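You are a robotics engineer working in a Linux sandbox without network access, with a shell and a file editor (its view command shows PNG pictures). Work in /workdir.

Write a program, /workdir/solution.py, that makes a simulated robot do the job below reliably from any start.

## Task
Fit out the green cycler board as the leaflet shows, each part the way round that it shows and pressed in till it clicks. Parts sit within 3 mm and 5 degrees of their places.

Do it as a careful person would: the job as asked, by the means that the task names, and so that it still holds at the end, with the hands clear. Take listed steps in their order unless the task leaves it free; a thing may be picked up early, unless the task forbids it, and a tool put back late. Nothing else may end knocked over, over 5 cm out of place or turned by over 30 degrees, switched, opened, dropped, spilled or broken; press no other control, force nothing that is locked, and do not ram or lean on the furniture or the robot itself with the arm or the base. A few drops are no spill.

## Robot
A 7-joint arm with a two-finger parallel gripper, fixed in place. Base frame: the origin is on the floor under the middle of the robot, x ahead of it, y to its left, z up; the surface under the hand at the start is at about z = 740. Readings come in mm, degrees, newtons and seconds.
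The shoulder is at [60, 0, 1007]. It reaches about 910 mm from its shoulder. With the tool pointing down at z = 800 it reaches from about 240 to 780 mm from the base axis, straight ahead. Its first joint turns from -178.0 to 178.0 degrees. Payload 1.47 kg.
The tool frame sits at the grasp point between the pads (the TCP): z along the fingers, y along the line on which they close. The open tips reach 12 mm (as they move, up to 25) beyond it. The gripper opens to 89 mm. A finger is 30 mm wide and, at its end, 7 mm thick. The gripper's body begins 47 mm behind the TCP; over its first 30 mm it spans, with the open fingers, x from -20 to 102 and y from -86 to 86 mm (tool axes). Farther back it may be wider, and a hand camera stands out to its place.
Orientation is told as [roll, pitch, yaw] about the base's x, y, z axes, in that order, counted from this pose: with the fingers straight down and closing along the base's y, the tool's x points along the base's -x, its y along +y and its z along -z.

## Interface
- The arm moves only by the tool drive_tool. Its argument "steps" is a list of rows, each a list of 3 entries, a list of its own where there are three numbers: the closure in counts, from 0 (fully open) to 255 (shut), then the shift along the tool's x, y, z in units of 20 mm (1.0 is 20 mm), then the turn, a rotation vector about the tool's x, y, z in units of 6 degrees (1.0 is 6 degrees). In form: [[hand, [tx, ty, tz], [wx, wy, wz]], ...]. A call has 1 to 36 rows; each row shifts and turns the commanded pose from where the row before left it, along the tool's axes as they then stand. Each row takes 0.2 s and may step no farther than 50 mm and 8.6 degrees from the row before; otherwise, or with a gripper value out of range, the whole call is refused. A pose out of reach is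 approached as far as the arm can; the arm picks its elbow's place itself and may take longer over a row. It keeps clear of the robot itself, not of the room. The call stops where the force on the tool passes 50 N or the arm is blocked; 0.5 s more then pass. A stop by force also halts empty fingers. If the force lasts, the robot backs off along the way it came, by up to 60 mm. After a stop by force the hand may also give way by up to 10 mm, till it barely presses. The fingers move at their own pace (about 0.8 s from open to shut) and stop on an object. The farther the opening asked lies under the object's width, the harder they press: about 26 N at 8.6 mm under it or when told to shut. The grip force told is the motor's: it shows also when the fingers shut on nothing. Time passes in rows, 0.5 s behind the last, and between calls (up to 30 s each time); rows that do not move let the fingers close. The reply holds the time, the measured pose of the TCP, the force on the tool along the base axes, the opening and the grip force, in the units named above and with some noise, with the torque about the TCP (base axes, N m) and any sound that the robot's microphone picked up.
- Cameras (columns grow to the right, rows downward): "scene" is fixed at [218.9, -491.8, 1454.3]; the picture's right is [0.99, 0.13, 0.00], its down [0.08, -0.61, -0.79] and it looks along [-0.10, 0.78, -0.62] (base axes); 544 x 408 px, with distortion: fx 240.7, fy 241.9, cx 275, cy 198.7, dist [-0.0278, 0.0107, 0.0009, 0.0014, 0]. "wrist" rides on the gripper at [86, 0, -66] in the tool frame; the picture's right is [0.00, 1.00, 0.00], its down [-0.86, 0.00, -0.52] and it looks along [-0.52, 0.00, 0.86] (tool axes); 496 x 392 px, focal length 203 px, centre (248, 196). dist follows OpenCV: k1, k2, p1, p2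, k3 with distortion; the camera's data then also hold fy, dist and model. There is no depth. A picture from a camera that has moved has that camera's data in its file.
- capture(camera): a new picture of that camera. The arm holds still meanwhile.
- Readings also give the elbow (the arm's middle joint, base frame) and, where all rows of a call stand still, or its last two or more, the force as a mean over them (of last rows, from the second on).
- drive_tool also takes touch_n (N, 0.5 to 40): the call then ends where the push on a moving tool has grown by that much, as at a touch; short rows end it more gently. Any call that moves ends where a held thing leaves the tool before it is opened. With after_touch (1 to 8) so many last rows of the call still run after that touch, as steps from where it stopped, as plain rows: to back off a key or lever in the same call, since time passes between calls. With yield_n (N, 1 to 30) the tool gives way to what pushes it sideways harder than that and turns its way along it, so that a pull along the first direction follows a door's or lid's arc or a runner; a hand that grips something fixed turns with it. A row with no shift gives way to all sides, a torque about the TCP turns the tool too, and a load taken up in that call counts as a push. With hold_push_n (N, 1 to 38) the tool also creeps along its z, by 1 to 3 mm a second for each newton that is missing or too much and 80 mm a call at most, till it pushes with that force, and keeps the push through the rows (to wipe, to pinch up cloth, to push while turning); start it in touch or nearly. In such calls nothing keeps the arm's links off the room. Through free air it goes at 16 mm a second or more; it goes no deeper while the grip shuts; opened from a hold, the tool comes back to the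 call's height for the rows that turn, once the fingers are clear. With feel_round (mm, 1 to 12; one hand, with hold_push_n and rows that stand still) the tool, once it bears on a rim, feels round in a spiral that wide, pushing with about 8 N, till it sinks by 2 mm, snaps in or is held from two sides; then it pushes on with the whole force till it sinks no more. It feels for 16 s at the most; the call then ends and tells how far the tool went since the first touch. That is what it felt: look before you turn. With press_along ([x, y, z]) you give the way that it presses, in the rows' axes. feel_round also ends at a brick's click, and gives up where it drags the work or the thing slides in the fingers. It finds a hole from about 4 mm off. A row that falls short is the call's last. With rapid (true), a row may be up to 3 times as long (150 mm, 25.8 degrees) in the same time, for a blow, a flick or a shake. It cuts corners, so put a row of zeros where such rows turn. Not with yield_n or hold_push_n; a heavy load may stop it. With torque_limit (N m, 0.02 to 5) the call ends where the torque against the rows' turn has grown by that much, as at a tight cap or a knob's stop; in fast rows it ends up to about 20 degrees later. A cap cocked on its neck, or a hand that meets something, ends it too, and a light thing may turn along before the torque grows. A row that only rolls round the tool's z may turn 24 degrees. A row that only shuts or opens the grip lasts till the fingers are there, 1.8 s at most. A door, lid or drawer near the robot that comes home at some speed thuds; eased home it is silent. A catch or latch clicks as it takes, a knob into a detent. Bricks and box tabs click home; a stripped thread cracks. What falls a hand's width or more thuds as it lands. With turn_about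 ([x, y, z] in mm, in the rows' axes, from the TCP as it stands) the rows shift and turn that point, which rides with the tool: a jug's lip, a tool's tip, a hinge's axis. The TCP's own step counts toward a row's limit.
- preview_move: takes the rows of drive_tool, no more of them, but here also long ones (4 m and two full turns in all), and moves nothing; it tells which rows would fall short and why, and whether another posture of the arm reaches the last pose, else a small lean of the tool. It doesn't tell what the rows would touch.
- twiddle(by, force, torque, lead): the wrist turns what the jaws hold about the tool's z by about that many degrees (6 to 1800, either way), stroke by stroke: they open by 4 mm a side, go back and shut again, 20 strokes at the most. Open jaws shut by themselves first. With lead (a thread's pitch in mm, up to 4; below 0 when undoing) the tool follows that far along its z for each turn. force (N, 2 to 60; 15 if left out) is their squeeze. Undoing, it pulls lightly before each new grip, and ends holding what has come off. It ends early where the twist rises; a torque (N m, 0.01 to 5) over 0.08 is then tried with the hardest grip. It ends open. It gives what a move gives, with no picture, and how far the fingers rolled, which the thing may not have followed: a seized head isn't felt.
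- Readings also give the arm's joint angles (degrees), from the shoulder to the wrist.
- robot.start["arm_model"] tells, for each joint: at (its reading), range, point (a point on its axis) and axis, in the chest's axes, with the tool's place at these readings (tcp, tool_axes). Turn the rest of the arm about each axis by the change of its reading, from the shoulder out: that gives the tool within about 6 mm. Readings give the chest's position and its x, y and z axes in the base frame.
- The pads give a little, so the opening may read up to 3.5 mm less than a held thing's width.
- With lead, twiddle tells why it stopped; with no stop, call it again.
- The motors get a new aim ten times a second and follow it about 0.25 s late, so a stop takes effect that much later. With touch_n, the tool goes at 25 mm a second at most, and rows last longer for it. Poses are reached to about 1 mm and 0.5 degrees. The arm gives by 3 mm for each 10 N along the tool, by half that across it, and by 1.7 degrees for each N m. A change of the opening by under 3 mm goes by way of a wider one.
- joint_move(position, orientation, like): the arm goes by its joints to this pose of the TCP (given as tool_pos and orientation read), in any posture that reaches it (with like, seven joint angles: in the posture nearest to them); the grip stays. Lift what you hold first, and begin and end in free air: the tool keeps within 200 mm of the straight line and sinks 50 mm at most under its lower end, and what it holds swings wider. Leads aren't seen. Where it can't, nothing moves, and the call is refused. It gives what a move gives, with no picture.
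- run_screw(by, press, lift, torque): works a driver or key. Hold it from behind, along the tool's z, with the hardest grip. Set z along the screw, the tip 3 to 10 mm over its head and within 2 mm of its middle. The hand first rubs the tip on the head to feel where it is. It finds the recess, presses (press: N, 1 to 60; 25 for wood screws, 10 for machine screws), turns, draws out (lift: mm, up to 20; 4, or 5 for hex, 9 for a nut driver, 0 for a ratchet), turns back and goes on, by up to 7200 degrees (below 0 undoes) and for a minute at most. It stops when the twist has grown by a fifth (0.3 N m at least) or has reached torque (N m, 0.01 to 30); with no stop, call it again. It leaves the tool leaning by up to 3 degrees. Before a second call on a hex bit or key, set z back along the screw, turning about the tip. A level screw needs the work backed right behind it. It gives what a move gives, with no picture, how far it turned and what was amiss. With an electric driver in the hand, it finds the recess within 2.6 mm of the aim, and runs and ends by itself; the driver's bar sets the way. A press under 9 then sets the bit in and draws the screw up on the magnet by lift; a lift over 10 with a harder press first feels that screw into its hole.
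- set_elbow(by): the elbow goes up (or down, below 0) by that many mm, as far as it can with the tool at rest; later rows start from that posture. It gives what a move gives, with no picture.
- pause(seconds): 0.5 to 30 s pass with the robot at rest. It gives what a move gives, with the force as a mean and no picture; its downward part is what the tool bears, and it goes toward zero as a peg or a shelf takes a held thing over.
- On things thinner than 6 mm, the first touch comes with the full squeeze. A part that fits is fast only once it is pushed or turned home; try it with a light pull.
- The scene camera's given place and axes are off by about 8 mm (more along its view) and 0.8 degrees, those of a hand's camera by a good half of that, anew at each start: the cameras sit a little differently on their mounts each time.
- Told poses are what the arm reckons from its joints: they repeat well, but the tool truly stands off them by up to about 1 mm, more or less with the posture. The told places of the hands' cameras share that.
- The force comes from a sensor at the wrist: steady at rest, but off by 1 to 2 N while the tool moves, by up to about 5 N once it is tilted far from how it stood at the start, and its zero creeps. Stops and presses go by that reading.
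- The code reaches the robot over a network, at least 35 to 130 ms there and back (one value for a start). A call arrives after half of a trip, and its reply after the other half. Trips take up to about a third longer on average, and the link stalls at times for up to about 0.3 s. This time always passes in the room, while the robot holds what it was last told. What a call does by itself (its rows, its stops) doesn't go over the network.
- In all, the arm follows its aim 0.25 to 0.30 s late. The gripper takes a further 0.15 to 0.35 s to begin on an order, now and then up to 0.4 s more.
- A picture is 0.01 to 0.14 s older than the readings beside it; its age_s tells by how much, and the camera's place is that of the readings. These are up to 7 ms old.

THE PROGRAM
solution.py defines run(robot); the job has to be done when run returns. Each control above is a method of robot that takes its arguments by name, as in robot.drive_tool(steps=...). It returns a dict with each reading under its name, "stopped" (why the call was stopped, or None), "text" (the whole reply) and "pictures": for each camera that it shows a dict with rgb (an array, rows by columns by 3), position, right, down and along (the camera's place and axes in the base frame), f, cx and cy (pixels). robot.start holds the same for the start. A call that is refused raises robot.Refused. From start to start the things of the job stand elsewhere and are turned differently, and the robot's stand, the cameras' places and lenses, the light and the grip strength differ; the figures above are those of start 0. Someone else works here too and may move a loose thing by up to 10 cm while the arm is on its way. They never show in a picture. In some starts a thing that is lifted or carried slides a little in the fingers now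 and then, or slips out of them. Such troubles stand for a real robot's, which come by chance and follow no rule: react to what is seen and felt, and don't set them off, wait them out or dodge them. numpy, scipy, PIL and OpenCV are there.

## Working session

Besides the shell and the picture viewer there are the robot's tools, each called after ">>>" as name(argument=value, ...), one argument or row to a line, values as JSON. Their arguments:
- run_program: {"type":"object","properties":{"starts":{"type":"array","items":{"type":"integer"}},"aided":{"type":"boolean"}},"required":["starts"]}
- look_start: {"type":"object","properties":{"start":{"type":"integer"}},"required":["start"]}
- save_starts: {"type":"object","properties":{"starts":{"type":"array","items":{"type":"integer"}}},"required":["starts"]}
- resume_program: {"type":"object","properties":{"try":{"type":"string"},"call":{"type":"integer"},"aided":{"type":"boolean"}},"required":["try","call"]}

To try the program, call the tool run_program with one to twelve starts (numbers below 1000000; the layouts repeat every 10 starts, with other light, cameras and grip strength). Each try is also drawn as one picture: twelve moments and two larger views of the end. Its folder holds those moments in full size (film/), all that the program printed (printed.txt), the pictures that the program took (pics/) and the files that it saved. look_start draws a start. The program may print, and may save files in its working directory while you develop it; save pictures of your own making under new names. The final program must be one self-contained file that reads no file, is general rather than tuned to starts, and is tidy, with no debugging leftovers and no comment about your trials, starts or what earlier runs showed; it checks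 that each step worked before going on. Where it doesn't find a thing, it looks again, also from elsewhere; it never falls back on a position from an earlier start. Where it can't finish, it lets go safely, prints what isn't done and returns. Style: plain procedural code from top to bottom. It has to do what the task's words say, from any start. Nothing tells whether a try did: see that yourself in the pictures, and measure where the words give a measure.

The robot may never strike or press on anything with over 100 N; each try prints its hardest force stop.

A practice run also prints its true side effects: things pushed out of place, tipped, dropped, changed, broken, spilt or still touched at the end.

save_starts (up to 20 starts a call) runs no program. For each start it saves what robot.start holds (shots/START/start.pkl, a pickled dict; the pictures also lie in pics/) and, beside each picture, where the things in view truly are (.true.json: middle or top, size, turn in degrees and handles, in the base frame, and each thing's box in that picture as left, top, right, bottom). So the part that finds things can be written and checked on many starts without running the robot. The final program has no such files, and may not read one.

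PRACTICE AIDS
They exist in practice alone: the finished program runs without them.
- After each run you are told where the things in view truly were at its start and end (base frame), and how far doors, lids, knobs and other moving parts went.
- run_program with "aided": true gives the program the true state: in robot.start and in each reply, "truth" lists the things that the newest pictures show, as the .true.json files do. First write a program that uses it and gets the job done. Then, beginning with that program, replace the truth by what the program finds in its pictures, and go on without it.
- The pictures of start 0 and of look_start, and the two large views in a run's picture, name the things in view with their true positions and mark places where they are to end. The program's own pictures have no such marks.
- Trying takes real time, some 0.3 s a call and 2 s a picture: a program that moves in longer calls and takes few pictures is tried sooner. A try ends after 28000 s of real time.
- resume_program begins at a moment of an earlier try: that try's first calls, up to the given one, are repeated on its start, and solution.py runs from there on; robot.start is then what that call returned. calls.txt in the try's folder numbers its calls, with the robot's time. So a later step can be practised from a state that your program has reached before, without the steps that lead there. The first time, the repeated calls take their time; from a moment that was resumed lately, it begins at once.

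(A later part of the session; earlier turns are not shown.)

```bash
cd /workdir; cat src/i_look.py src/h_room.py
```

```text
# ---------------------------------------------------------------- looking

SURVEY = ((130, -140, 160), (280, -140, 30), (380, -90, 180), (380, 70, 60), (290, 190, 90), (280, 170, 200), (200, 0, -60), (-30, -140, 0),
          (-200, -140, 120), (-200, 20, 0), (-290, 190, 70), (-310, 190, -60), (-410, 90, 180), (-400, -60, 60), (-360, -140, 200))
SLIDE = 4.0


def on_board(x, y, z=0.0):
    return apply(S.board, (x, y, z))


def slanted(bearing, degrees):
    """A direction that is this far off straight down, toward a bearing in the board's frame."""
    return (S.board @ turn("z", bearing) @ turn("y", -degrees))[:3, :3] @ -UP


def viewpoints(target, way, distance, room, floor):
    """Poses of the hand, with their postures, from which the camera looks at a target along about this way; best first."""
    bearing = np.degrees(np.arctan2(target[1], target[0]))
    tools, costs = [], []
    for lean in (0, 15, 30, 45):
        for roll in range(0, 360, 15):
            R = (turn("z", bearing) @ turn("y", -lean) @ turn("z", roll))[:3, :3] @ FINGERS_DOWN
            for slant in (8, 20, 32):
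                sight = R @ (-np.sin(np.radians(slant)), 0, np.cos(np.radians(slant)))
                tool = pose(R, target - distance * sight - R @ CAMERA_IN_TOOL)
                tools.append(shift(0, 0, max(0, S.board[2, 3] + floor - tool[2, 3])) @ tool)
                sight = unit(target - apply(tools[-1], CAMERA_IN_TOOL))
                costs.append(np.degrees(np.arccos(min(sight @ way, 1))) / 10 + lean / 30 + abs(slant - 26) / 30 + (tools[-1] - tool)[2, 3] / 30)
    tools = np.array(tools)
    costs = costs + 3 * crowding(room, shift(0, 0, -12) @ tools, OPENINGS[-1], 10)
    order = np.argsort(costs)
    for chunk in np.array_split(order[np.isfinite(costs[order])], 8):
        if len(chunk):
            joints, good = postures(tools[chunk])
            yield from zip(tools[chunk][good], joints[good])


def look_at(target, way, distance, floor):
    """A view of a place, taken with the tool at least this high over the bench; None if the arm finds no way to take one."""
    room = room_for(placed(S.loose))
    aim_opening(OPENINGS[-1])
    for tool, joints in itertools.islice(viewpoints(target, way, distance, room, floor), 6):
        if travel(tool, joints):
            return photograph()
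    return None


def looks_at(target, ways, distance, floor):
    return [stage(view) for view in (look_at(target, slanted(*way), distance, floor) for way in ways) if view is not None]


def survey(turned):
    """Views of the whole bench round the board."""
    return [view for x, y, bearing in SURVEY for view in looks_at(on_board(x, y, 10), [(bearing + turned, 20)], 215, 130)]


def furnish(board, holders):
    S.board, S.holders = board, holders
    S.fixtures = [(BOARD, board)] + [(shape, board @ place) for shape, place in BACKDROP] + [(HOLDER, T) for T in holders]
    lay_ground()


def find_board(start):
    """Finds the board, and the hand camera's true place by looking at the board from several sides. Gives those views."""
    scene = start["pictures"]["scene"]
    views = [view_of(start["pictures"]["wrist"]),
             SimpleNamespace(rgb=scene["rgb"], f=scene["f"], centre=np.array([scene["cx"], scene["cy"]]) - 0.5, cam=camera_pose(scene),
                             lens=scene.get("dist"), depth=np.full(scene["rgb"].shape[:2], 1e6, np.float32))]
    for _ in range(3):
        furnish(search_board(views, BENCH_HEIGHT, S.tool[:2, 3], 460, 5)[0], [])
        fresh = [look_at(on_board(0, -5, 22), slanted(*way), 190, 90) for way in ((90, 5), (0, 38), (180, 38), (-90, 30), (70, 35))]
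        fits = [(view, *board_in_view(view, S.board)) for view in fresh if view is not None]
        good = [(view, board) for view, board, share in fits if share > 0.35]
        if len(good) >= 3:
            board, S.mount = calibrate(*zip(*good), BENCH_HEIGHT)
            furnish(board, [])
            return [stage(view) for view, _ in good]
        views += [view for view, _, _ in fits]
    return None


def rest_of(part):
    return [other for other in S.loose + S.fitted if other is not part]


def close_views(views, part):
    return views_round(views, part.shape, middle_of(part), part.shape.body.half.max() + 20, placed(rest_of(part)))


def lose(part):
    """Strikes a part off the lists, to be looked for round where it last was."""
    S.loose, S.fitted = ([other for other in parts if other is not part] for parts in (S.loose, S.fitted))
    S.traces.append(middle_of(part))
    note("lost", part.shape.name, spot(part.pose))  #DEV


def gone(part, view):
    """Whether a view clearly shows something else where a part was."""
    borne, shown = colour_fit(close_views([view], part), part.shape, part.pose[None], False)
    return shown[0] > 1.2 * np.prod(part.shape.body.half) ** (2 / 3) and borne[0] < -0.35 * shown[0]


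def review(view):
    """Strikes off the loose parts that should be in plain sight in a view and are not."""
    for part in list(S.loose):
        pixel, depth = project(view, apply(inv(view.cam), middle_of(part)))
        if in_picture(view, pixel, depth, 60) and depth < 240 and gone(part, view):
            lose(part)


def look_again(wanted):
    """Looks for missing parts: round where they last were, then, if the wanted kind is not found there, all over the bench."""
    traces, S.traces = S.traces, []
    for trace in traces:
        if missing():
            x, y = np.clip(apply(inv(S.board), trace)[:2], *np.transpose(BENCH) + [[30], [-30]])
            views = looks_at(on_board(x, y, 10), [(20, 22), (160, 22), (-90, 15)], 230, 130)
            for view in views:
                review(view)
            take_stock(views, np.clip([(x - 160, x + 160), (y - 160, y + 160)], *np.transpose(BENCH)[:, :, None]), 0.72)
    for turned in (90, 0):
        if not any(part.shape is wanted for part in S.loose):
            views = survey(turned) + looks_at(on_board(0, 0, 22), [(turned, 20), (turned + 180, 20)], 200, 110)
            for view in views:
                review(view)
            take_stock(views, BENCH, 0.55)
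    S.traces = []


def refit(part, views):
    """Works a part's pose out anew from these views, whichever way up."""
    vars(part).update(vars(locate(views, part.shape, middle_of(part), placed(rest_of(part)), [part.pose])), views=views)
    note("refit", part.shape.name, len(views), spot(part.pose), "c%.2f e%.2f lead %.2f" % (part.colour, part.edges, part.lead))  #DEV


def examine(part):
    """Looks at a part from nearby, from more sides as long as its pose is in doubt. Whether it is the part that it was taken for."""
    first, views = np.degrees(np.arctan2(*(inv(S.board) @ part.pose)[1::-1, 2])) if abs(part.pose[2, 2]) < 0.8 else 20, []
    before = middle_of(part)
    for n, bearing in enumerate((180, 0, 90, 270)):
        if (part.sure > 0.78 and part.lead > 0.1 and n != 1) or (n == 3 and part.sure < 0.6):
            break
        views += looks_at(middle_of(part), [(first + bearing, 40)], 145, 70)
        if views and gone(part, views[-1]):
            lose(part)
            return False
        refit(part, views + best_views(part.views, middle_of(part), 5 - len(views)) if n == 0 else best_views(views + part.views[n:], middle_of(part), 5))
    if part.sure < 0.6:
        S.mistakes += [(part.shape, before), (part.shape, middle_of(part))]
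        lose(part)
    return part.sure >= 0.6


def stiffness(mm, degrees):
    """Weights that hold a fit to a pose by about this much, along and about each axis of a part."""
    return np.diag(np.r_[np.ones(3) / np.square(mm), np.ones(3) / np.radians(degrees) ** 2])


def track(part, view):
    """Fits a part's pose to one more view, close to where it was. Whether that view bears it out."""
    views = close_views([view], part)
    if not views or gone(part, view):
        return False
    fit = judge(views, part.shape, refine(views, part.shape, part.pose[None], [4, 3, 2, 2, 2], (part.pose, stiffness(0.6, 1.2))))
    note("track", np.r_[(fit.pose - part.pose)[:3, 3], angle_between(fit.pose, part.pose)].round(1), "c%.2f e%.2f" % (fit.colour, fit.edges))  #DEV
    keep_fit(view, fit)  #DEV
    if fit.sure < 0.62:
        return False
    part.pose, part.views = fit.pose, [view] + part.views[:4]
    return True


def fit_in_hand(part, view, grip):
    """Sees how a held part sits between the pads, and gives the tool's pose in the part's frame. As one view tells little along its line of
    sight, it gives two, the likelier first: as taken, and slid a little toward the fingertips. For a part that has slid far it gives a rough one."""
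    shape, due, axes = part.shape, view.tool @ inv(grip), np.kron(np.eye(2), grip[:3, :3])
    part.pose = due
    views, (x, y, z), middle = close_views([view], part), view.tool[:3, :3].T, shift(middle_of(part))

    def fit_near(T, starts, mm, degrees):
        return judge(views, shape, refine(views, shape, np.array(starts), [3, 3, 2, 2, 2], (T, axes @ stiffness(mm, degrees) @ axes.T)))

    out = shift(SLIDE * z) @ due
    held = fit_near(due, [due], (0.25, 0.7, 0.25), (0.3, 1, 0.3))
    slid = fit_near(out, [shift(a * x) @ out for a in (-4, -1, 2, 5)], (2, 0.7, 0.2), (0.3, 1.2, 0.3))
    Ts = np.array([shift(a * x + b * z) @ middle @ turn(y, c) @ inv(middle) @ due for a in (-6, 0, 6) for b in (0, 5, 10) for c in (-30, -15, 0, 15, 30)])
    Ts = climb(views, shape, best_of(views, shape, Ts, 10, True), [2, 1.5, 1], np.array([np.r_[x, 0, 0, 0], np.r_[z, 0, 0, 0], np.r_[0, 0, 0, y]]))
    far = fit_near(out, Ts, (10, 0.7, 10), (0.3, 30, 0.3))
    aside = np.linalg.norm(np.cross(middle_of(slid) - middle[:3, 3], unit(middle[:3, 3] - view.cam[:3, 3])))
    fit = slid if aside > 1.4 and slid.edges + slid.colour / 3 > held.edges + held.colour / 3 + 0.05 else held
    fit = far if far.colour > max(held.colour, slid.colour) + 0.7 else fit
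    note("in hand", *["%s c%.2f e%.2f" % (((middle_of(f) - middle[:3, 3]) @ view.tool[:3, :3]).round(1), f.colour, f.edges) for f in (held, slid, far)], "%.1f" % aside, "%.0f" % angle_between(fit.pose, due), "far" if fit is far else "slid" if fit is slid else "")  #DEV
    keep_fit(view, fit)  #DEV
    keep_due(view, due)  #DEV
    part.pose, S.load = fit.pose, inv(view.tool) @ fit.pose
    return [inv(one.pose) @ view.tool for one in ([far] if fit is far else [slid, held] if fit is slid else [held, slid])]


def board_here(view):
    """The board's pose as this view has it."""
    near = cut(view, None, None, placed(S.loose + S.fitted))
    return refine([near], BOARD, S.board[None], [3, 2, 2], (S.board, stiffness((1, 1, 0.2), (0.02, 0.02, 0.05))))[0]


# ---------------------------------------------------------------- room for the hand

MAP_LOW, MAP_SIZE = np.array([-680, -360]), (760, 1240)
FINGER_MARGINS, BODY_MARGINS = (0.5, 1.5, 3, 5), (3, 5, 8, 12)


def height_map(things, heights):
    """A map of heights over the bench, by the square mm, with these things added."""
    heights = heights.copy()
    for shape, T in things:
        M = inv(S.board) @ T
        for piece in shape.solids:
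            corners = apply(M, corners_of(piece.mid, piece.half))[:, :2] - MAP_LOW
            low, high = (np.clip(edge, 0, MAP_SIZE[::-1]).astype(int) for edge in (corners.min(0), corners.max(0) + 2))
            x, y = np.meshgrid(np.arange(low[0], high[0]) + MAP_LOW[0], np.arange(low[1], high[1]) + MAP_LOW[1])
            sky = apply(inv(M), np.stack([x, y, np.full(x.shape, 500)], -1))
            patch = heights[low[1]:high[1], low[0]:high[0]]
            np.maximum(patch, 500 - cast(sky, np.broadcast_to(np.float32(-M[2, :3]), sky.shape), piece), out=patch)
    return heights


def widened(heights, margins):
    return np.stack([cv2.dilate(heights, np.ones((2 * int(margin) + 1,) * 2, np.uint8)) for margin in margins], -1)


def lay_ground():
    """Maps the things that stay where they are."""
    S.heights = height_map(S.fixtures + placed(S.fitted), np.zeros(MAP_SIZE, np.float32))
    S.ground_high, S.ground_low = (spread_out(S.heights, np.ones((5, 5), np.uint8)) for spread_out in (cv2.dilate, cv2.erode))
    busy = np.maximum(S.heights, S.clutter.clip(0, 100))
    S.air_for_hand, S.air_for_arm = widened(np.maximum(busy, 54), [15])[..., 0] + 10, widened(np.maximum(busy, 25 * on_bench()), [50])[..., 0] + 60


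def room_for(things):
    """The heights that the fingers and the rest of the hand must stay over, for each of their margins."""
    heights = height_map(things, S.heights)
    return SimpleNamespace(heights=heights, fingers=widened(heights, FINGER_MARGINS) + 0.8, body=widened(heights, BODY_MARGINS) + np.float32(BODY_MARGINS),
                           clutter=S.clutter)


def shell(x, y, z, step):
    """Points on the faces of the block that spans these three ranges."""
    axes = [np.linspace(low, high, int(np.ceil(abs(high - low) / step)) + 1) for low, high in (x, y, z)]
    points = np.stack(np.meshgrid(*axes), -1).reshape(-1, 3)
    return points[((points == points.min(0)) | (points == points.max(0))).any(1)]


def finger_points(opening, step):
    y, z = opening / 2, fingertip(opening)
    one = np.vstack([shell((-15, 15), (y, y + 6.3), (z, z - 15), step), shell((-15, 15), (y, y + 6.3), (z - 20, z - 40), 2 * step),
                     shell((-8.5, 8.5), (y + 7, y + 14), (z - 11.5, z - 42), 2 * step)])
    return np.vstack([one, one * (1, -1, 1)])


def body_points(opening):
    links = np.array([(x, *(np.multiply(a, 1 - t) + np.multiply(b, t))) for wide, outline in finger_outlines(opening)[2:] for x in (-wide, 0, wide)
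                      for a, b in zip(outline[:3], outline[1:4]) for t in (0, 0.25, 0.5, 0.75)])
    return np.vstack([links, links * (1, -1, 1), PALM])


PALM = np.vstack([shell((-22, 22), (-50, 50), (-47, -48), 14), shell((-28, 28), (-50, 50), (-85, -86), 14), shell((-35, 35), (-50, 50), (-120, -150), 25),
                  shell((-56, -28), (-16, 16), (-83, -125), 16), shell((68, 106), (-13, 13), (-62, -110), 14), shell((35, 68), (-13, 13), (-105, -130), 26),
                  [(45 * np.cos(a), 45 * np.sin(a), z) for a in np.arange(12) * np.pi / 6 for z in range(-190, -300, -25)]])


def depths_in(levels, tools, points):
    """For each pose of the tool, how deep these points of it reach into a map of heights, or into each of a stack of maps."""
    places = apply(np.float32(inv(S.board) @ tools), points)
    cells = (places[..., :2] - MAP_LOW + 0.5).astype(int)
    heights = levels[cells[..., 1].clip(0, MAP_SIZE[0] - 1), cells[..., 0].clip(0, MAP_SIZE[1] - 1)]
    return (heights - places[..., 2].reshape(places.shape[:2] + (1,) * (levels.ndim - 2))).max(1, initial=-1e6)


def crowding(room, tools, opening, step=3.0):
    """For each pose of the hand: 0 with room to spare, more the nearer it comes to things, infinite where it would touch them."""
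    fingers, body = finger_points(opening, step), body_points(opening)
    near = np.hstack([depths_in(room.fingers, tools, fingers), depths_in(room.body, tools, body)]) > 0
    unsure = depths_in(room.clutter, tools, fingers).clip(0) / 12 + (depths_in(room.clutter, tools, body) + 5).clip(0) / 4
    return np.where(near[:, 0] | near[:, 4], np.inf, near @ (0, 1.2, 0.5, 0.2, 0, 0.6, 0.3, 0.15) + unsure)


def arm_depths(joints):
    """For each posture, how far the wrist and the forearm are too low over what lies under them."""
    points = forward(joints)[1]
    return np.max([depths_in(S.air_for_arm, np.array([shift(place) for place in points[:, 5] + t * (points[:, 3] - points[:, 5])]), np.zeros((1, 3)))
                   for t in (0, 0.25, 0.5)], 0)


def hand_and_load():
    """Points that outline the hand and what it holds, in the tool's frame."""
    load = [apply(S.load, S.held.shape.corners)] if S.held else []
    return np.vstack([finger_points(S.opening, 99), finger_points(np.interp(S.closure, COUNTS[::-1], OPENINGS[::-1]), 99), body_points(OPENINGS[-1]), *load])


def aloft(tool):
    """A pose straight above this one, in which the hand and what it holds are clear of the parts on the bench and on the board."""
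    return shift(0, 0, max(0, S.board[2, 3] + 76 - apply(tool, hand_and_load())[:, 2].min())) @ tool


def upright(tool, share):
    """A pose with this share of its lean taken out."""
    return shift(tool[:3, 3]) @ turn(np.cross(tool[:3, 2], -UP) + 1e-9, share * tilt_of(tool)) @ pose(tool[:3, :3])


def porches(tool, joints):
    """Ways from a pose to where the arm can swing: straight up, then perhaps forward, away from the leaflet, and upright.
    Each with its length, its poses, and the posture at its end."""
    ways, outline = [], hand_and_load()
    clutter, back = widened(S.clutter.clip(0, 100), [10])[..., 0] + 10, apply(inv(S.board), tool[:3, 3])[1]
    for forth in np.unique((back - np.array([300, 90, 20, -50, -120])).clip(0)):
        line = np.array([shift(-t * S.board[:3, 1]) @ aloft(tool) for t in np.linspace(0, forth, 12)])
        least = depths_in(clutter, line, outline).max().clip(0)
        for higher, share in itertools.product((0, 30, 80), (0, 0.5, 1) if tilt_of(tool) > 15 else (0,)):
            over, front = shift(0, 0, least + higher) @ line[[0, -1]]
            ways.append((forth + 1.5 * higher + 200 * share, [over, front, upright(front, share)]))
    ends, good = solve_joints(np.array([poses[-1] for _, poses in ways]), np.tile(joints, (len(ways), 1)), 20)
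    return [SimpleNamespace(length=length, poses=poses, joints=end) for (length, poses), end, fine in zip(ways, ends, good) if fine]


def pass_through(poses):
    """Takes the tool through these poses, leaving out those that it is at already. Whether it came to the last."""
    steps = [pose_after for before, pose_after in zip([S.tool, *poses], poses) if not alike(before, pose_after, 1.5)]
    if steps:
        move(*steps)
    return alike(S.tool, poses[-1], 3)


def can_swing(start, end):
    """Whether the arm stays well clear of everything as it goes by its joints from one posture to another."""
    joints = np.linspace(start, end, 8 + int(np.abs(end - start).max() / 0.06))
    return depths_in(S.air_for_hand, forward(joints)[0], hand_and_load()).max() < 0 and arm_depths(joints).max() < 0


def alike(one, other, within):
    return np.linalg.norm((one - other)[:3, 3]) < within and angle_between(one, other) < within


def swing_across(goal, joints):
    """Goes by the joints to a pose, in shorter stages where a long one is refused, and by rows where a short one is. Whether it got there."""
    left, refusals = 1 + int(np.abs(joints - S.joints).max() / 2.1), 0
    while left:
        posture = S.joints + (joints - S.joints) / left
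        tool = goal if left == 1 else forward(posture[None])[0][0]
        try:
            stopped = swing(tool, posture)["stopped"]
        except S.robot.Refused:
            note("refused", left, np.degrees(S.joints).round(), np.degrees(posture).round())  #DEV
            refusals += 1
            if refusals < 5 and np.abs(posture - S.joints).max() > 0.3:
                left *= 2
                continue
            stopped = move(tool, stride=5, touch_n=12)["stopped"] or not can_swing(S.joints, joints)
        if stopped:
            return False
        left -= 1
    return True


def route(outs, ins):
    """The shortest way out and way in between which the arm can swing, if need be by way of a high, plain posture."""
    pairs = sorted(itertools.product(outs, ins), key=lambda pair: pair[0].length + pair[1].length)
    for out, into in pairs:
        if out.length + into.length < 330 and can_swing(out.joints, into.joints):
            return out, [], into
    if pairs:
        ends = np.array([end.joints for end in pairs[0]])
        high = np.r_[bearing_of(forward(ends)[0]).mean(), np.radians((-15, 0, 115, 0, 80)), ends[:, 6].mean()]
        out, into = (next((end for end in sorted(some, key=lambda end: end.length) if can_swing(end.joints, high)), None) for some in (outs, ins))
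        if out and into:
            return out, [high], into
    return None


def unfold():
    """Takes the tool up, to the front and upright, out of a posture from which the arm cannot swing."""
    over, (x, y, _) = aloft(S.tool), apply(inv(S.board), S.tool[:3, 3])
    front = shift(S.board[:3, 1] * min(-40 - y, 0) + 30 * UP) @ over
    note("unfold", np.degrees(S.joints).round())  #DEV
    pass_through([over, front, pose(upright(over, 1)[:3, :3], apply(S.board, (np.clip(x, -250, 250), -40, 240)))])


def travel(goal, joints=None):
    """Takes the tool up, across and down to a pose. Whether it got there."""
    if np.linalg.norm((S.tool - goal)[:2, 3]) < 12 and angle_between(S.tool, goal) < 12:
        return pass_through([goal])
    ins = porches(goal, postures(goal[None])[0][0] if joints is None else joints)
    for _ in range(5 if ins else 0):
        outs = porches(S.tool, S.joints)
        for out in outs:
            out.joints = S.joints if alike(out.poses[-1], S.tool, 2) else out.joints
        way = route(outs, ins)
        if way is None and S.tool[2, 3] < S.board[2, 3] + 220:
            unfold()
            continue
        if way is None or not pass_through(way[0].poses):
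            break
        out, high, into = way
        if can_swing(S.joints, [*high, into.joints][0]):
            arrived = all(swing_across(forward(posture[None])[0][0], posture) for posture in high) and swing_across(into.poses[-1], into.joints)
            if out.length + into.length > 200 or high or np.abs(S.joints - into.joints).max() > 0.3: note("way", round(out.length), round(into.length), "high" * len(high), np.degrees(S.joints - into.joints).round())  #DEV
            return arrived and pass_through([*into.poses[::-1], goal])
    note("no way", spot(S.tool), spot(goal))  #DEV
    return False
```

```bash
cd /workdir; cat src/j_grips.py src/d_parts.py src/c_hand.py
```

```text
# ---------------------------------------------------------------- choosing grips

GAPS = ((5.0, 0.0), (2.5, 0.8))
SETTING_DOWN = 3.0
FACES = np.array([turn("x", 0), turn("x", -90), turn("x", 90), turn("y", 90), turn("y", -90), turn("x", 180)])


def grips_of(shape):
    """The ways to hold a part: the tool's pose in the part's frame, the width that it closes on, a number that is shared by grips
    with the same direction, and how poor the hold is for carrying and for pressing."""
    body, rows = shape.body, []
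    pins = [b for b in shape.solids[1:] if b.half[0] > 3.5 and b.mid[1] == 0]
    for k in (0,) + (() if shape.round else (1,)) + ((2,) if pins or shape.round else ()):
        side, up = np.delete(np.eye(3), k, 0)
        width, middle = 2 * body.half[k] + shape.pins * (k == 2), body.mid - UP * shape.pins / 2 * (k == 2)
        barrel = shape.round and k == 0
        along, high = np.meshgrid(spread(3 if barrel else body.half @ side, 1), spread(body.half @ up, 1))
        face = along.reshape(-1, 1) * side + high.reshape(-1, 1) * up
        face = face[np.hypot(face[:, 0], face[:, 1]) < body.half[0]] if shape.round else face
        for angle, hand in itertools.product(range(0, 360, 10), (1, -1)):
            z, y = np.sin(np.radians(angle)) * side - np.cos(np.radians(angle)) * up, hand * np.eye(3)[k]
            R = np.stack([np.cross(y, z), y, z], 1)
            reach = body.half[0] if shape.round and k == 2 else np.abs(z) @ body.half
            for tip, aside in itertools.product(np.arange(3.5 - reach, min(reach + 8, 33 - reach), 1.25), range(-24, 25, 4)):
                under = face[(face @ z < tip - 0.5) & (np.abs(face @ R[:, 0] - aside) < 14.5)]
                firm = np.sqrt(len(under) * (2 if barrel else 1))
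                if firm > 4.5 and (k < 2 or not pins or any(b.mid @ z < tip - 1.5 and abs(b.mid @ R[:, 0] - aside) < 13 for b in pins)):
                    lever = abs(under.mean(0) @ side) * (3 if barrel else 1)
                    carry = (9 / firm) ** 2 + np.linalg.norm(under.mean(0)) / 40 + abs(aside) / 60 + width / 150 + 1.5 * (k == 2)
                    press = carry + (12 / firm) ** 2 + (lever / (0.3 * firm)) ** 2 if k < 2 else np.inf
                    rows.append((pose(R, middle + R @ (aside, 0, tip - fingertip(width))), width, 1000 * k + 2 * angle + hand + 1, carry, press))
    return SimpleNamespace(**dict(zip(("tools", "widths", "ways", "carry", "press"), map(np.array, zip(*rows)))))


def tilt_of(tools):
    return np.degrees(np.arccos((-tools[..., 2, 2]).clip(-1, 1)))


def way_out(tools):
    """The direction in which the fingers leave a part: as near to straight up as they can slide along its faces."""
    return unit(UP - tools[..., :3, 1] * tools[..., 2:3, 1])


def raised(tools, by):
    tools = tools.copy()
    tools[..., :3, 3] += by * way_out(tools)
    return tools


def awkwardness(tools, widths):
    """The least that these poses of the hand cost on open ground: more the more they lean, infinite where they would meet that ground."""
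    costs = (tilt_of(tools) / 55) ** 2 + (np.degrees(np.arcsin(np.abs(tools[:, 2, 1]).clip(0, 1))) / 35) ** 2
    for width in np.unique(widths):
        for points, margin in ((finger_points(width, 99), 0.8), (body_points(width + 10), 5)):
            outer = points[ConvexHull(points).vertices]
            costs[(widths == width) & ((tools[:, 2, :3] @ outer.T).min(1) + tools[:, 2, 3] < S.board[2, 3] + margin)] = np.inf
    return np.where(tilt_of(tools) < 66, costs, np.inf)


def within_reach(tools, ways, costs):
    """The costs, raised by the arm's strain, and infinite for each direction of grip that it cannot take up with something to spare."""
    ways = ways * 100 + (np.linalg.norm(tools[:, :2, 3], axis=1).clip(740, 1100) - 740) // 6
    usable = np.flatnonzero(np.isfinite(costs))
    kinds, first = np.unique(ways[usable], return_index=True)
    if len(kinds) == 0:
        return costs
    far = raised(tools[usable[first]], 30)
    far[:, :2, 3] += 6 * unit(far[:, :2, 3])
    joints, good = postures(far)
    strains = np.where(good & (arm_depths(joints) < -30), strain(joints, far), np.inf)
    return costs + strains[np.searchsorted(kinds, ways).clip(0, len(kinds) - 1)]


def squeeze_in(room, tools, widths, spans):
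    """What it costs to bring the fingers to these poses among the things in the room, and how wide they open there.
    They must clear a span, and close to a width."""
    costs, openings = np.full(len(tools), np.inf), np.zeros(len(tools))
    for width, span in np.unique(np.column_stack([widths, np.maximum(widths, np.ceil(spans - 0.3))]), axis=0):
        some = np.flatnonzero((widths == width) & (np.maximum(widths, np.ceil(spans - 0.3)) == span))
        some = some[depths_in(room.fingers, tools[some], finger_points(span + 3, 16))[:, 0] < 0]
        shut = crowding(room, tools[some], width)
        some, shut = some[np.isfinite(shut)], shut[np.isfinite(shut)]
        for gap, price in GAPS if len(some) and span < 80 else ():
            cost = np.maximum(shut, crowding(room, tools[some], span + 2 * gap)) + price
            askew = np.isfinite(cost) & (np.abs(tools[some, 2, 1]) > 0.08)
            for back in (8, 18, 35) if askew.any() else ():
                cost[askew] = np.maximum(cost[askew], crowding(room, raised(tools[some[askew]], back), span + 2 * gap, 5))
            better = cost < costs[some]
            costs[some[better]], openings[some[better]] = cost[better], span + 2 * gap
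    for failed in S.failures:
        costs += 2.5 * ((angle_between(tools, failed) < 17) & (np.linalg.norm((tools - failed)[:, :3, 3], axis=1) < 25))
    return costs, openings


def cheapest(room, least, widths, *ends):
    """Gives the cost, the number and the openings of the grips that fit in at each end (tool poses and spans), cheapest first."""
    order, pool = np.argsort(least)[:np.isfinite(least).sum()], []
    for first in range(0, len(order), 150):
        some = order[first:first + 150]
        while pool and pool[0][0] <= least[some[0]] + 0.15:
            yield heapq.heappop(pool)
        costs, openings = least[some], np.zeros((len(some), len(ends)))
        for n, (tools, spans) in enumerate(ends):
            alive = np.isfinite(costs)
            cost, openings[alive, n] = squeeze_in(room, tools[some[alive]], widths[some[alive]], spans[some[alive]])
            costs[alive] += cost
        for cost, number, opening in zip(costs, some, openings):
            if np.isfinite(cost):
                heapq.heappush(pool, (cost, number, tuple(opening)))
    yield from sorted(pool)


def options(grips, poses, prices):
    """The grips that are possible on open ground for a part at any of these poses, with the least that each costs."""
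    parts = []
    for n, T in enumerate(poses):
        some = np.flatnonzero(np.isfinite(prices) & (grips.tools[:, :3, 2] @ T[2, :3] < -0.4))
        tools = T @ grips.tools[some]
        least = awkwardness(tools, grips.widths[some]) + prices[some]
        parts.append([column[np.isfinite(least)] for column in (tools, some, grips.ways[some] + 10000 * n, least, np.full(len(some), n))])
    tools, numbers, ways, least, which = map(np.concatenate, zip(*parts))
    return SimpleNamespace(tools=tools, numbers=numbers, least=within_reach(tools, ways, least), which=which, widths=grips.widths[numbers])


def pick_options(part, grips, skews):
    """The grips on a part where it lies. A part that is taken askew is held by two edges, or turns in between the fingers."""
    shape, middle, T = part.shape, shift(middle_of(part)), part.pose
    poses, prices = [middle @ turn("z", skew) @ inv(middle) @ T for skew in skews], [(skew / 13) ** 2 + 0.7 * (skew != 0) for skew in skews]
    if shape.round and abs(T[2, 2]) > 0.9:
        poses, prices = [T @ turn("z", a) for a in range(0, 180, 15)], np.zeros(12)
    elif shape.round:
        poses = [U @ turn("z", np.degrees(np.arctan2(-T[2, 0], T[2, 1]))) for U in poses]
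    found = options(grips, poses, 0 * grips.carry)
    found.least += np.array(prices)[found.which]
    across = np.einsum("nj,nkj->nk", found.tools[:, :3, 1], apply(T, shape.corners if not shape.round else shape.rim)[None] - found.tools[:, None, :3, 3])
    found.spans = 2 * np.abs(across).max(1)
    return found


def steady_faces(shape):
    return FACES[1:3] if shape.name.endswith("fuse") else FACES[[0, 1, 5]] if shape.round else FACES


def resting_on(shape, face, place, yaw=0.0):
    """The pose of a part that lies on one of its faces at a place."""
    T = turn("z", yaw) @ face @ shift(-shape.body.mid)
    return shift(place - UP * apply(T, shape.corners)[:, 2].min()) @ T


def straight_in(room, picks, seats):
    """The best move that takes a part to its seat in one grip."""
    order = np.lexsort((seats.least, seats.numbers))
    first, last = (np.searchsorted(seats.numbers[order], picks.numbers, side) for side in ("left", "right"))
    one = np.concatenate([np.flatnonzero(first + k < last) for k in range(6)])
    two = order[np.concatenate([first[first + k < last] + k for k in range(6)])]
    for cost, n, openings in cheapest(room, picks.least[one] + seats.least[two], picks.widths[one], (picks.tools[one], picks.spans[one]), (seats.tools[two], picks.widths[one])):
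        return SimpleNamespace(cost=cost, pick=picks.tools[one[n]], number=picks.numbers[one[n]], openings=openings, place=shift(0, 0, 2) @ seats.tools[two[n]], seated=True)
    return None


def by_way_of_rest(room, part, others, picks, seats, limit):
    """The best move that sets a part down, in the open, in such a way that it can be taken from there to its seat."""
    shape, grips = part.shape, S.grips[part.shape.name]
    faces = steady_faces(shape)
    lying = [awkwardness(resting_on(shape, face, S.board[:3, 3]) @ grips.tools, grips.widths) for face in faces]
    onward, empty = [], room_for([])
    for flat in lying:
        cost, n, _ = next(cheapest(empty, seats.least + flat[seats.numbers], seats.widths, (seats.tools, seats.widths)), (np.inf, 0, ()))
        onward.append((cost, seats.numbers[n]))
    onward = [min([direct] + [(SETTING_DOWN + (flat + other + grips.carry).min() + further[0], (flat + other + grips.carry).argmin())
                              for other, further in zip(lying, onward)]) for flat, direct in zip(lying, onward)]
    totals = np.array([flat + cost for flat, (cost, _) in zip(lying, onward)])
    least = picks.least + (SETTING_DOWN + grips.carry + totals.min(0))[picks.numbers]
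    for cost, n, openings in itertools.islice(cheapest(room, np.where(least < limit, least, np.inf), picks.widths, (picks.tools, picks.spans)), 0, 60, 12):
        face = totals[:, picks.numbers[n]].argmin()
        rest = choose_rest(room, part, others, faces[face], *((grips.tools[k], grips.widths[k]) for k in (picks.numbers[n], onward[face][1])))
        if rest is not None and cost < limit:
            return SimpleNamespace(cost=cost, pick=picks.tools[n], number=picks.numbers[n], openings=(openings[0], rest[1]), place=rest[0], seated=False)
    return None


def choose_rest(room, part, others, face, *grips):
    """Where to set a part down in the first of two grips so that the second can follow: the tool's pose and its opening."""
    clear = np.linalg.norm(part.shape.body.half) + 12
    places = [place for place in S.rests if all(np.linalg.norm((place - middle_of(other))[:2]) > clear + np.linalg.norm(other.shape.body.half) for other in others)]
    if not places:
        return None
    poses = np.array([resting_on(part.shape, face, place, yaw + 15) for place in places for yaw in range(0, 360, 30)])
    (first, width), (second, next_width) = ((poses @ tool, np.full(len(poses), across)) for tool, across in grips)
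    least = (np.linalg.norm(poses[:, :2, 3] - S.board[:2, 3], axis=1) + np.linalg.norm(poses[:, :2, 3] - middle_of(part)[:2], axis=1)) / 1500
    least = least + np.abs(np.linalg.norm(poses[:, :2, 3], axis=1) - 540) / 400 + squeeze_in(room, second, next_width, next_width)[0]
    for tools in (first, second):
        least = within_reach(tools, np.arange(len(poses)), least)
    for _, n, openings in cheapest(room, least, width, (first, width)):
        return first[n], openings[0]
    return None


def plan_move(part, seat, others, aside=False):
    """The best next move of a part: straight into its seat, or else (or to put it aside) to a rest."""
    shape, room = part.shape, room_for(placed(others))
    if shape.name not in S.grips:
        S.grips[shape.name] = grips_of(shape)
    grips, best = S.grips[shape.name], None
    seats = options(grips, [shift(0, 0, -2) @ seat @ turn("z", a) for a in shape.fits], grips.press)
    seats.least += (tilt_of(seats.tools) / 45) ** 2
    for skews, enough in (((0,), 5.5), ((-24, -12, 12, 24), 0)):
        picks = pick_options(part, grips, skews)
        plan = None if aside or skews[0] else straight_in(room, picks, seats)
        best = plan if best is None or (plan is not None and plan.cost < best.cost) else best
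        if best is None or best.cost > SETTING_DOWN + 1.5:
            best = by_way_of_rest(room, part, others, picks, seats, np.inf if best is None else best.cost) or best
        if best is not None and (best.cost < enough or (not best.seated and squeeze_in(room, best.pick[None], *[grips.widths[[best.number]]] * 2)[0][0] < 1)):
            break
    return best


# ---------------------------------------------------------------- the parts

def relay(paint):
    return [box(0, 0, 26.7, 26.7, 0, 25.8, paint), box(0, -10.5, 22.4, 3.4, 25.8, 25.8, "white"), box(0, 3.5, 19, 3.5, 25.8, 25.8, "dark print"),
            box(8, -3, 1.2, 6.5, -10, 0, "brass"), box(-8, -3, 1.2, 6.5, -10, 0, "brass"), box(0, 9, 6.5, 1.2, -10, 0, "brass")]


def fuse(paint):
    return ([box(0, 0, 28.8, 8.8, 0, 20.9, paint)] + [box(0, y, 14, 0, 8, 18, "light print") for y in (-4.4, 4.4)]
            + [box(x, 0, 8, 1.6, -11, 0, "steel") for x in (-8.4, 8.4)])


def terminal_block():
    return ([box(0, 0, 21.7, 16.7, 0, 17.8, "orange"), box(0, 0, 18, 7, -8, 0, "orange")]
            + [box(x, -8.35, 6, 0, 5, 13, "black") for x in (-5, 5)] + [disc(x, 3, 5.6, 17.8, 17.8, "steel") for x in (-5, 5)])


def converter():
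    return ([box(0, 0, 57.8, 35.8, 0, 13, "steel"), box(0, -17.9, 52, 0, 1.5, 11, "red"), box(0, -8.7, 27, 5.5, 13, 13, "dark print")]
            + [box(x, 0, 4.3, 4.3, 13, 13, "black") for x in (-20, 20)] + [box(x, y, 2, 2, -7, 0, "brass") for x, y in ((-22, 0), (22, 8), (22, -8))])


def heat_sink():
    return ([box(0, 0, 56, 34, 0, 16, "navy")] + [box(x, 0, 3.6, 3.6, -7, 0, "navy") for x in (-20, 20)]
            + [box(4.95 * (k + 0.5), 0, 1.6, 6, 16, 16, "navy") for k in range(-5, 5)]
            + [box(4.95 * (k + 0.5), 0, 1.6, 32, 16, 16, "light print") for k in range(-5, 5)])


def display():
    return [box(0, 0, 55.8, 25.8, 0, 14, "black"), box(0, 3.1, 48, 15.6, 14, 14, "screen"), box(0, -9.3, 48, 4.5, 14, 14, "white"),
            box(0, 0, 32, 2.5, -7, 0, "brass")]


def knob(paint):
    return [disc(0, 0, 19.8, 0, 17, paint), disc(0, 0, 6, 0, 0, "black")]


def marks_of(pieces, skin):
    """For each paint that stands out on a face: that paint, its skin samples, and the plain ones next to them."""
    paints, marks = np.array([b.paint if is_mark(b) else "" for b in pieces])[skin[:, 8].astype(int)], []
    for paint, face in sorted(set(zip(paints, skin[:, 7]))):
        mark = (paints == paint) & (skin[:, 7] == face)
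        if paint not in ("", pieces[0].paint):
            near = np.linalg.norm(skin[:, None, :3] - skin[mark, :3], axis=2).min(1) < 4
            marks.append((paint, mark, near & (paints == "") & (skin[:, 7] == face)))
    return marks


def part_model(name, pieces, fits):
    """fits: the turns about its axis, in degrees, that leave a part looking the same."""
    body, low = pieces[0], min(b.mid[2] - b.half[2] for b in pieces)
    shape = model(pieces, name=name, fits=fits, body=body, paint=body.paint, pins=-low, height=2 * body.half[2], round=body.kind == "round")
    shape.entry = 11 if shape.round else shape.pins
    shape.skins = [skin_samples(pieces, step) for step in (np.sqrt(np.prod(body.half) ** (2 / 3) / 9), 1.7)]
    shape.marks = marks_of(pieces, shape.skins[1])
    edges = edge_samples(shape.solids, 6)
    shape.rim = np.float32(edges[edges[:, 12] == 0, :3])
    return shape


BLUE_RELAY, GREY_RELAY = (part_model(f"{name} relay", relay(paint), (0,)) for name, paint in (("blue", "sky"), ("grey", "grey")))
FUSES = [part_model(f"{paint} fuse", fuse(paint), (0, 180)) for paint in ("red", "yellow", "blue", "green")]
TERMINAL = part_model("terminal block", terminal_block(), (0,))
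CONVERTER = part_model("converter", converter(), (0,))
HEAT_SINK = part_model("heat sink", heat_sink(), (0, 180))
DISPLAY = part_model("display", display(), (0,))
KNOBS = [part_model(f"{paint} knob", knob(paint), tuple(range(0, 360, 30))) for paint in ("red", "white")]

KINDS = [BLUE_RELAY, TERMINAL, HEAT_SINK, KNOBS[0], *FUSES, DISPLAY, GREY_RELAY, CONVERTER, KNOBS[1]]

# The leaflet's steps in their order: each part with its place on the board.
STEPS = ([(shape, (x, 45, 28)) for shape, x in zip((BLUE_RELAY, GREY_RELAY, GREY_RELAY, BLUE_RELAY), COLUMNS)]
         + [(shape, (x, -8, 28.7)) for shape, x in zip(FUSES, COLUMNS)]
         + [(TERMINAL, (x, -55, 26.4)) for x in COLUMNS]
         + [(CONVERTER, (105, 47, 24.8)), (HEAT_SINK, (105, 47, 37.9)), (DISPLAY, (105, -6, 25))]
         + [(shape, (x, -53, 24)) for shape, x in zip(KNOBS, (80, 130))])

HOLDER = model([box(0, 0, 160, 240, 0, 17, "foam")], 4)

# What stands fixed round the board, in the board's frame: the leaflet, the wall, the row of instruments and the poster behind them.
BACKDROP = [(model([box(0, 75, 422, 153, 0, 320, None)], 99), shift(0, 108.5, 1) @ turn("x", -33)),
            (model([box(0, 50, 1300, 100, 0, 480, None)], 99), shift(0, 301)),
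            (model([box(-130, 50, 260, 100, 0, 110, None)], 99), shift(-421, 66)),
            (model([box(-130, 38, 260, 76, 0, 400, None)], 99), shift(-421, 226))]
BENCH = ((-492, 396), (-190, 298))
BENCH_HEIGHT = 740


# ---------------------------------------------------------------- the hand

def fingertip(opening):
    """How far the tips reach beyond the TCP: the fingers swing on 55 mm links."""
    return np.sqrt(55 ** 2 - (opening / 2 - 9) ** 2) - 29.9


def finger_outlines(opening):
    """Half width and outline (y and z in the tool's frame) of a finger's plate, its rib, and its two links."""
    y, z = opening / 2, fingertip(opening)
    return [(15, [(y, z), (y + 6.3, z), (y + 6.3, z - 40), (y, z - 40)]),
            (8.5, [(y + 6, z - 11.5), (y + 14, z - 11.5), (y + 14, z - 42), (y + 6, z - 42)]),
            (18, [(y + 3, z - 44), (y + 14, z - 38), (y + 34, z - 60), (42, -95), (12, -76)]),
            (9, [(y + 14, z - 40), (y + 33, z - 56), (y + 47, z - 75), (45, -95), (35, -70)])]


def hand_depths(view):
    """A depth picture of the hand, to tell what it hides."""
    depths = np.full(view.rgb.shape[:2], 1e6, np.float32)
    to_camera = inv(view.cam) @ view.tool
    for wide, outline in finger_outlines(view.opening)[::-1]:
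        for side in (1, -1):
            pixel, _ = project(view, apply(to_camera, [(x, side * y, z) for x in (-wide, wide) for y, z in outline]))
            cv2.fillConvexPoly(depths, cv2.convexHull(np.int32(pixel.round())), 1.0)
    pixel, _ = project(view, apply(to_camera, (22, 0, -47)))
    depths[int(pixel[1]):] = 1
    return cv2.erode(depths, np.ones((5, 5), np.uint8))
```

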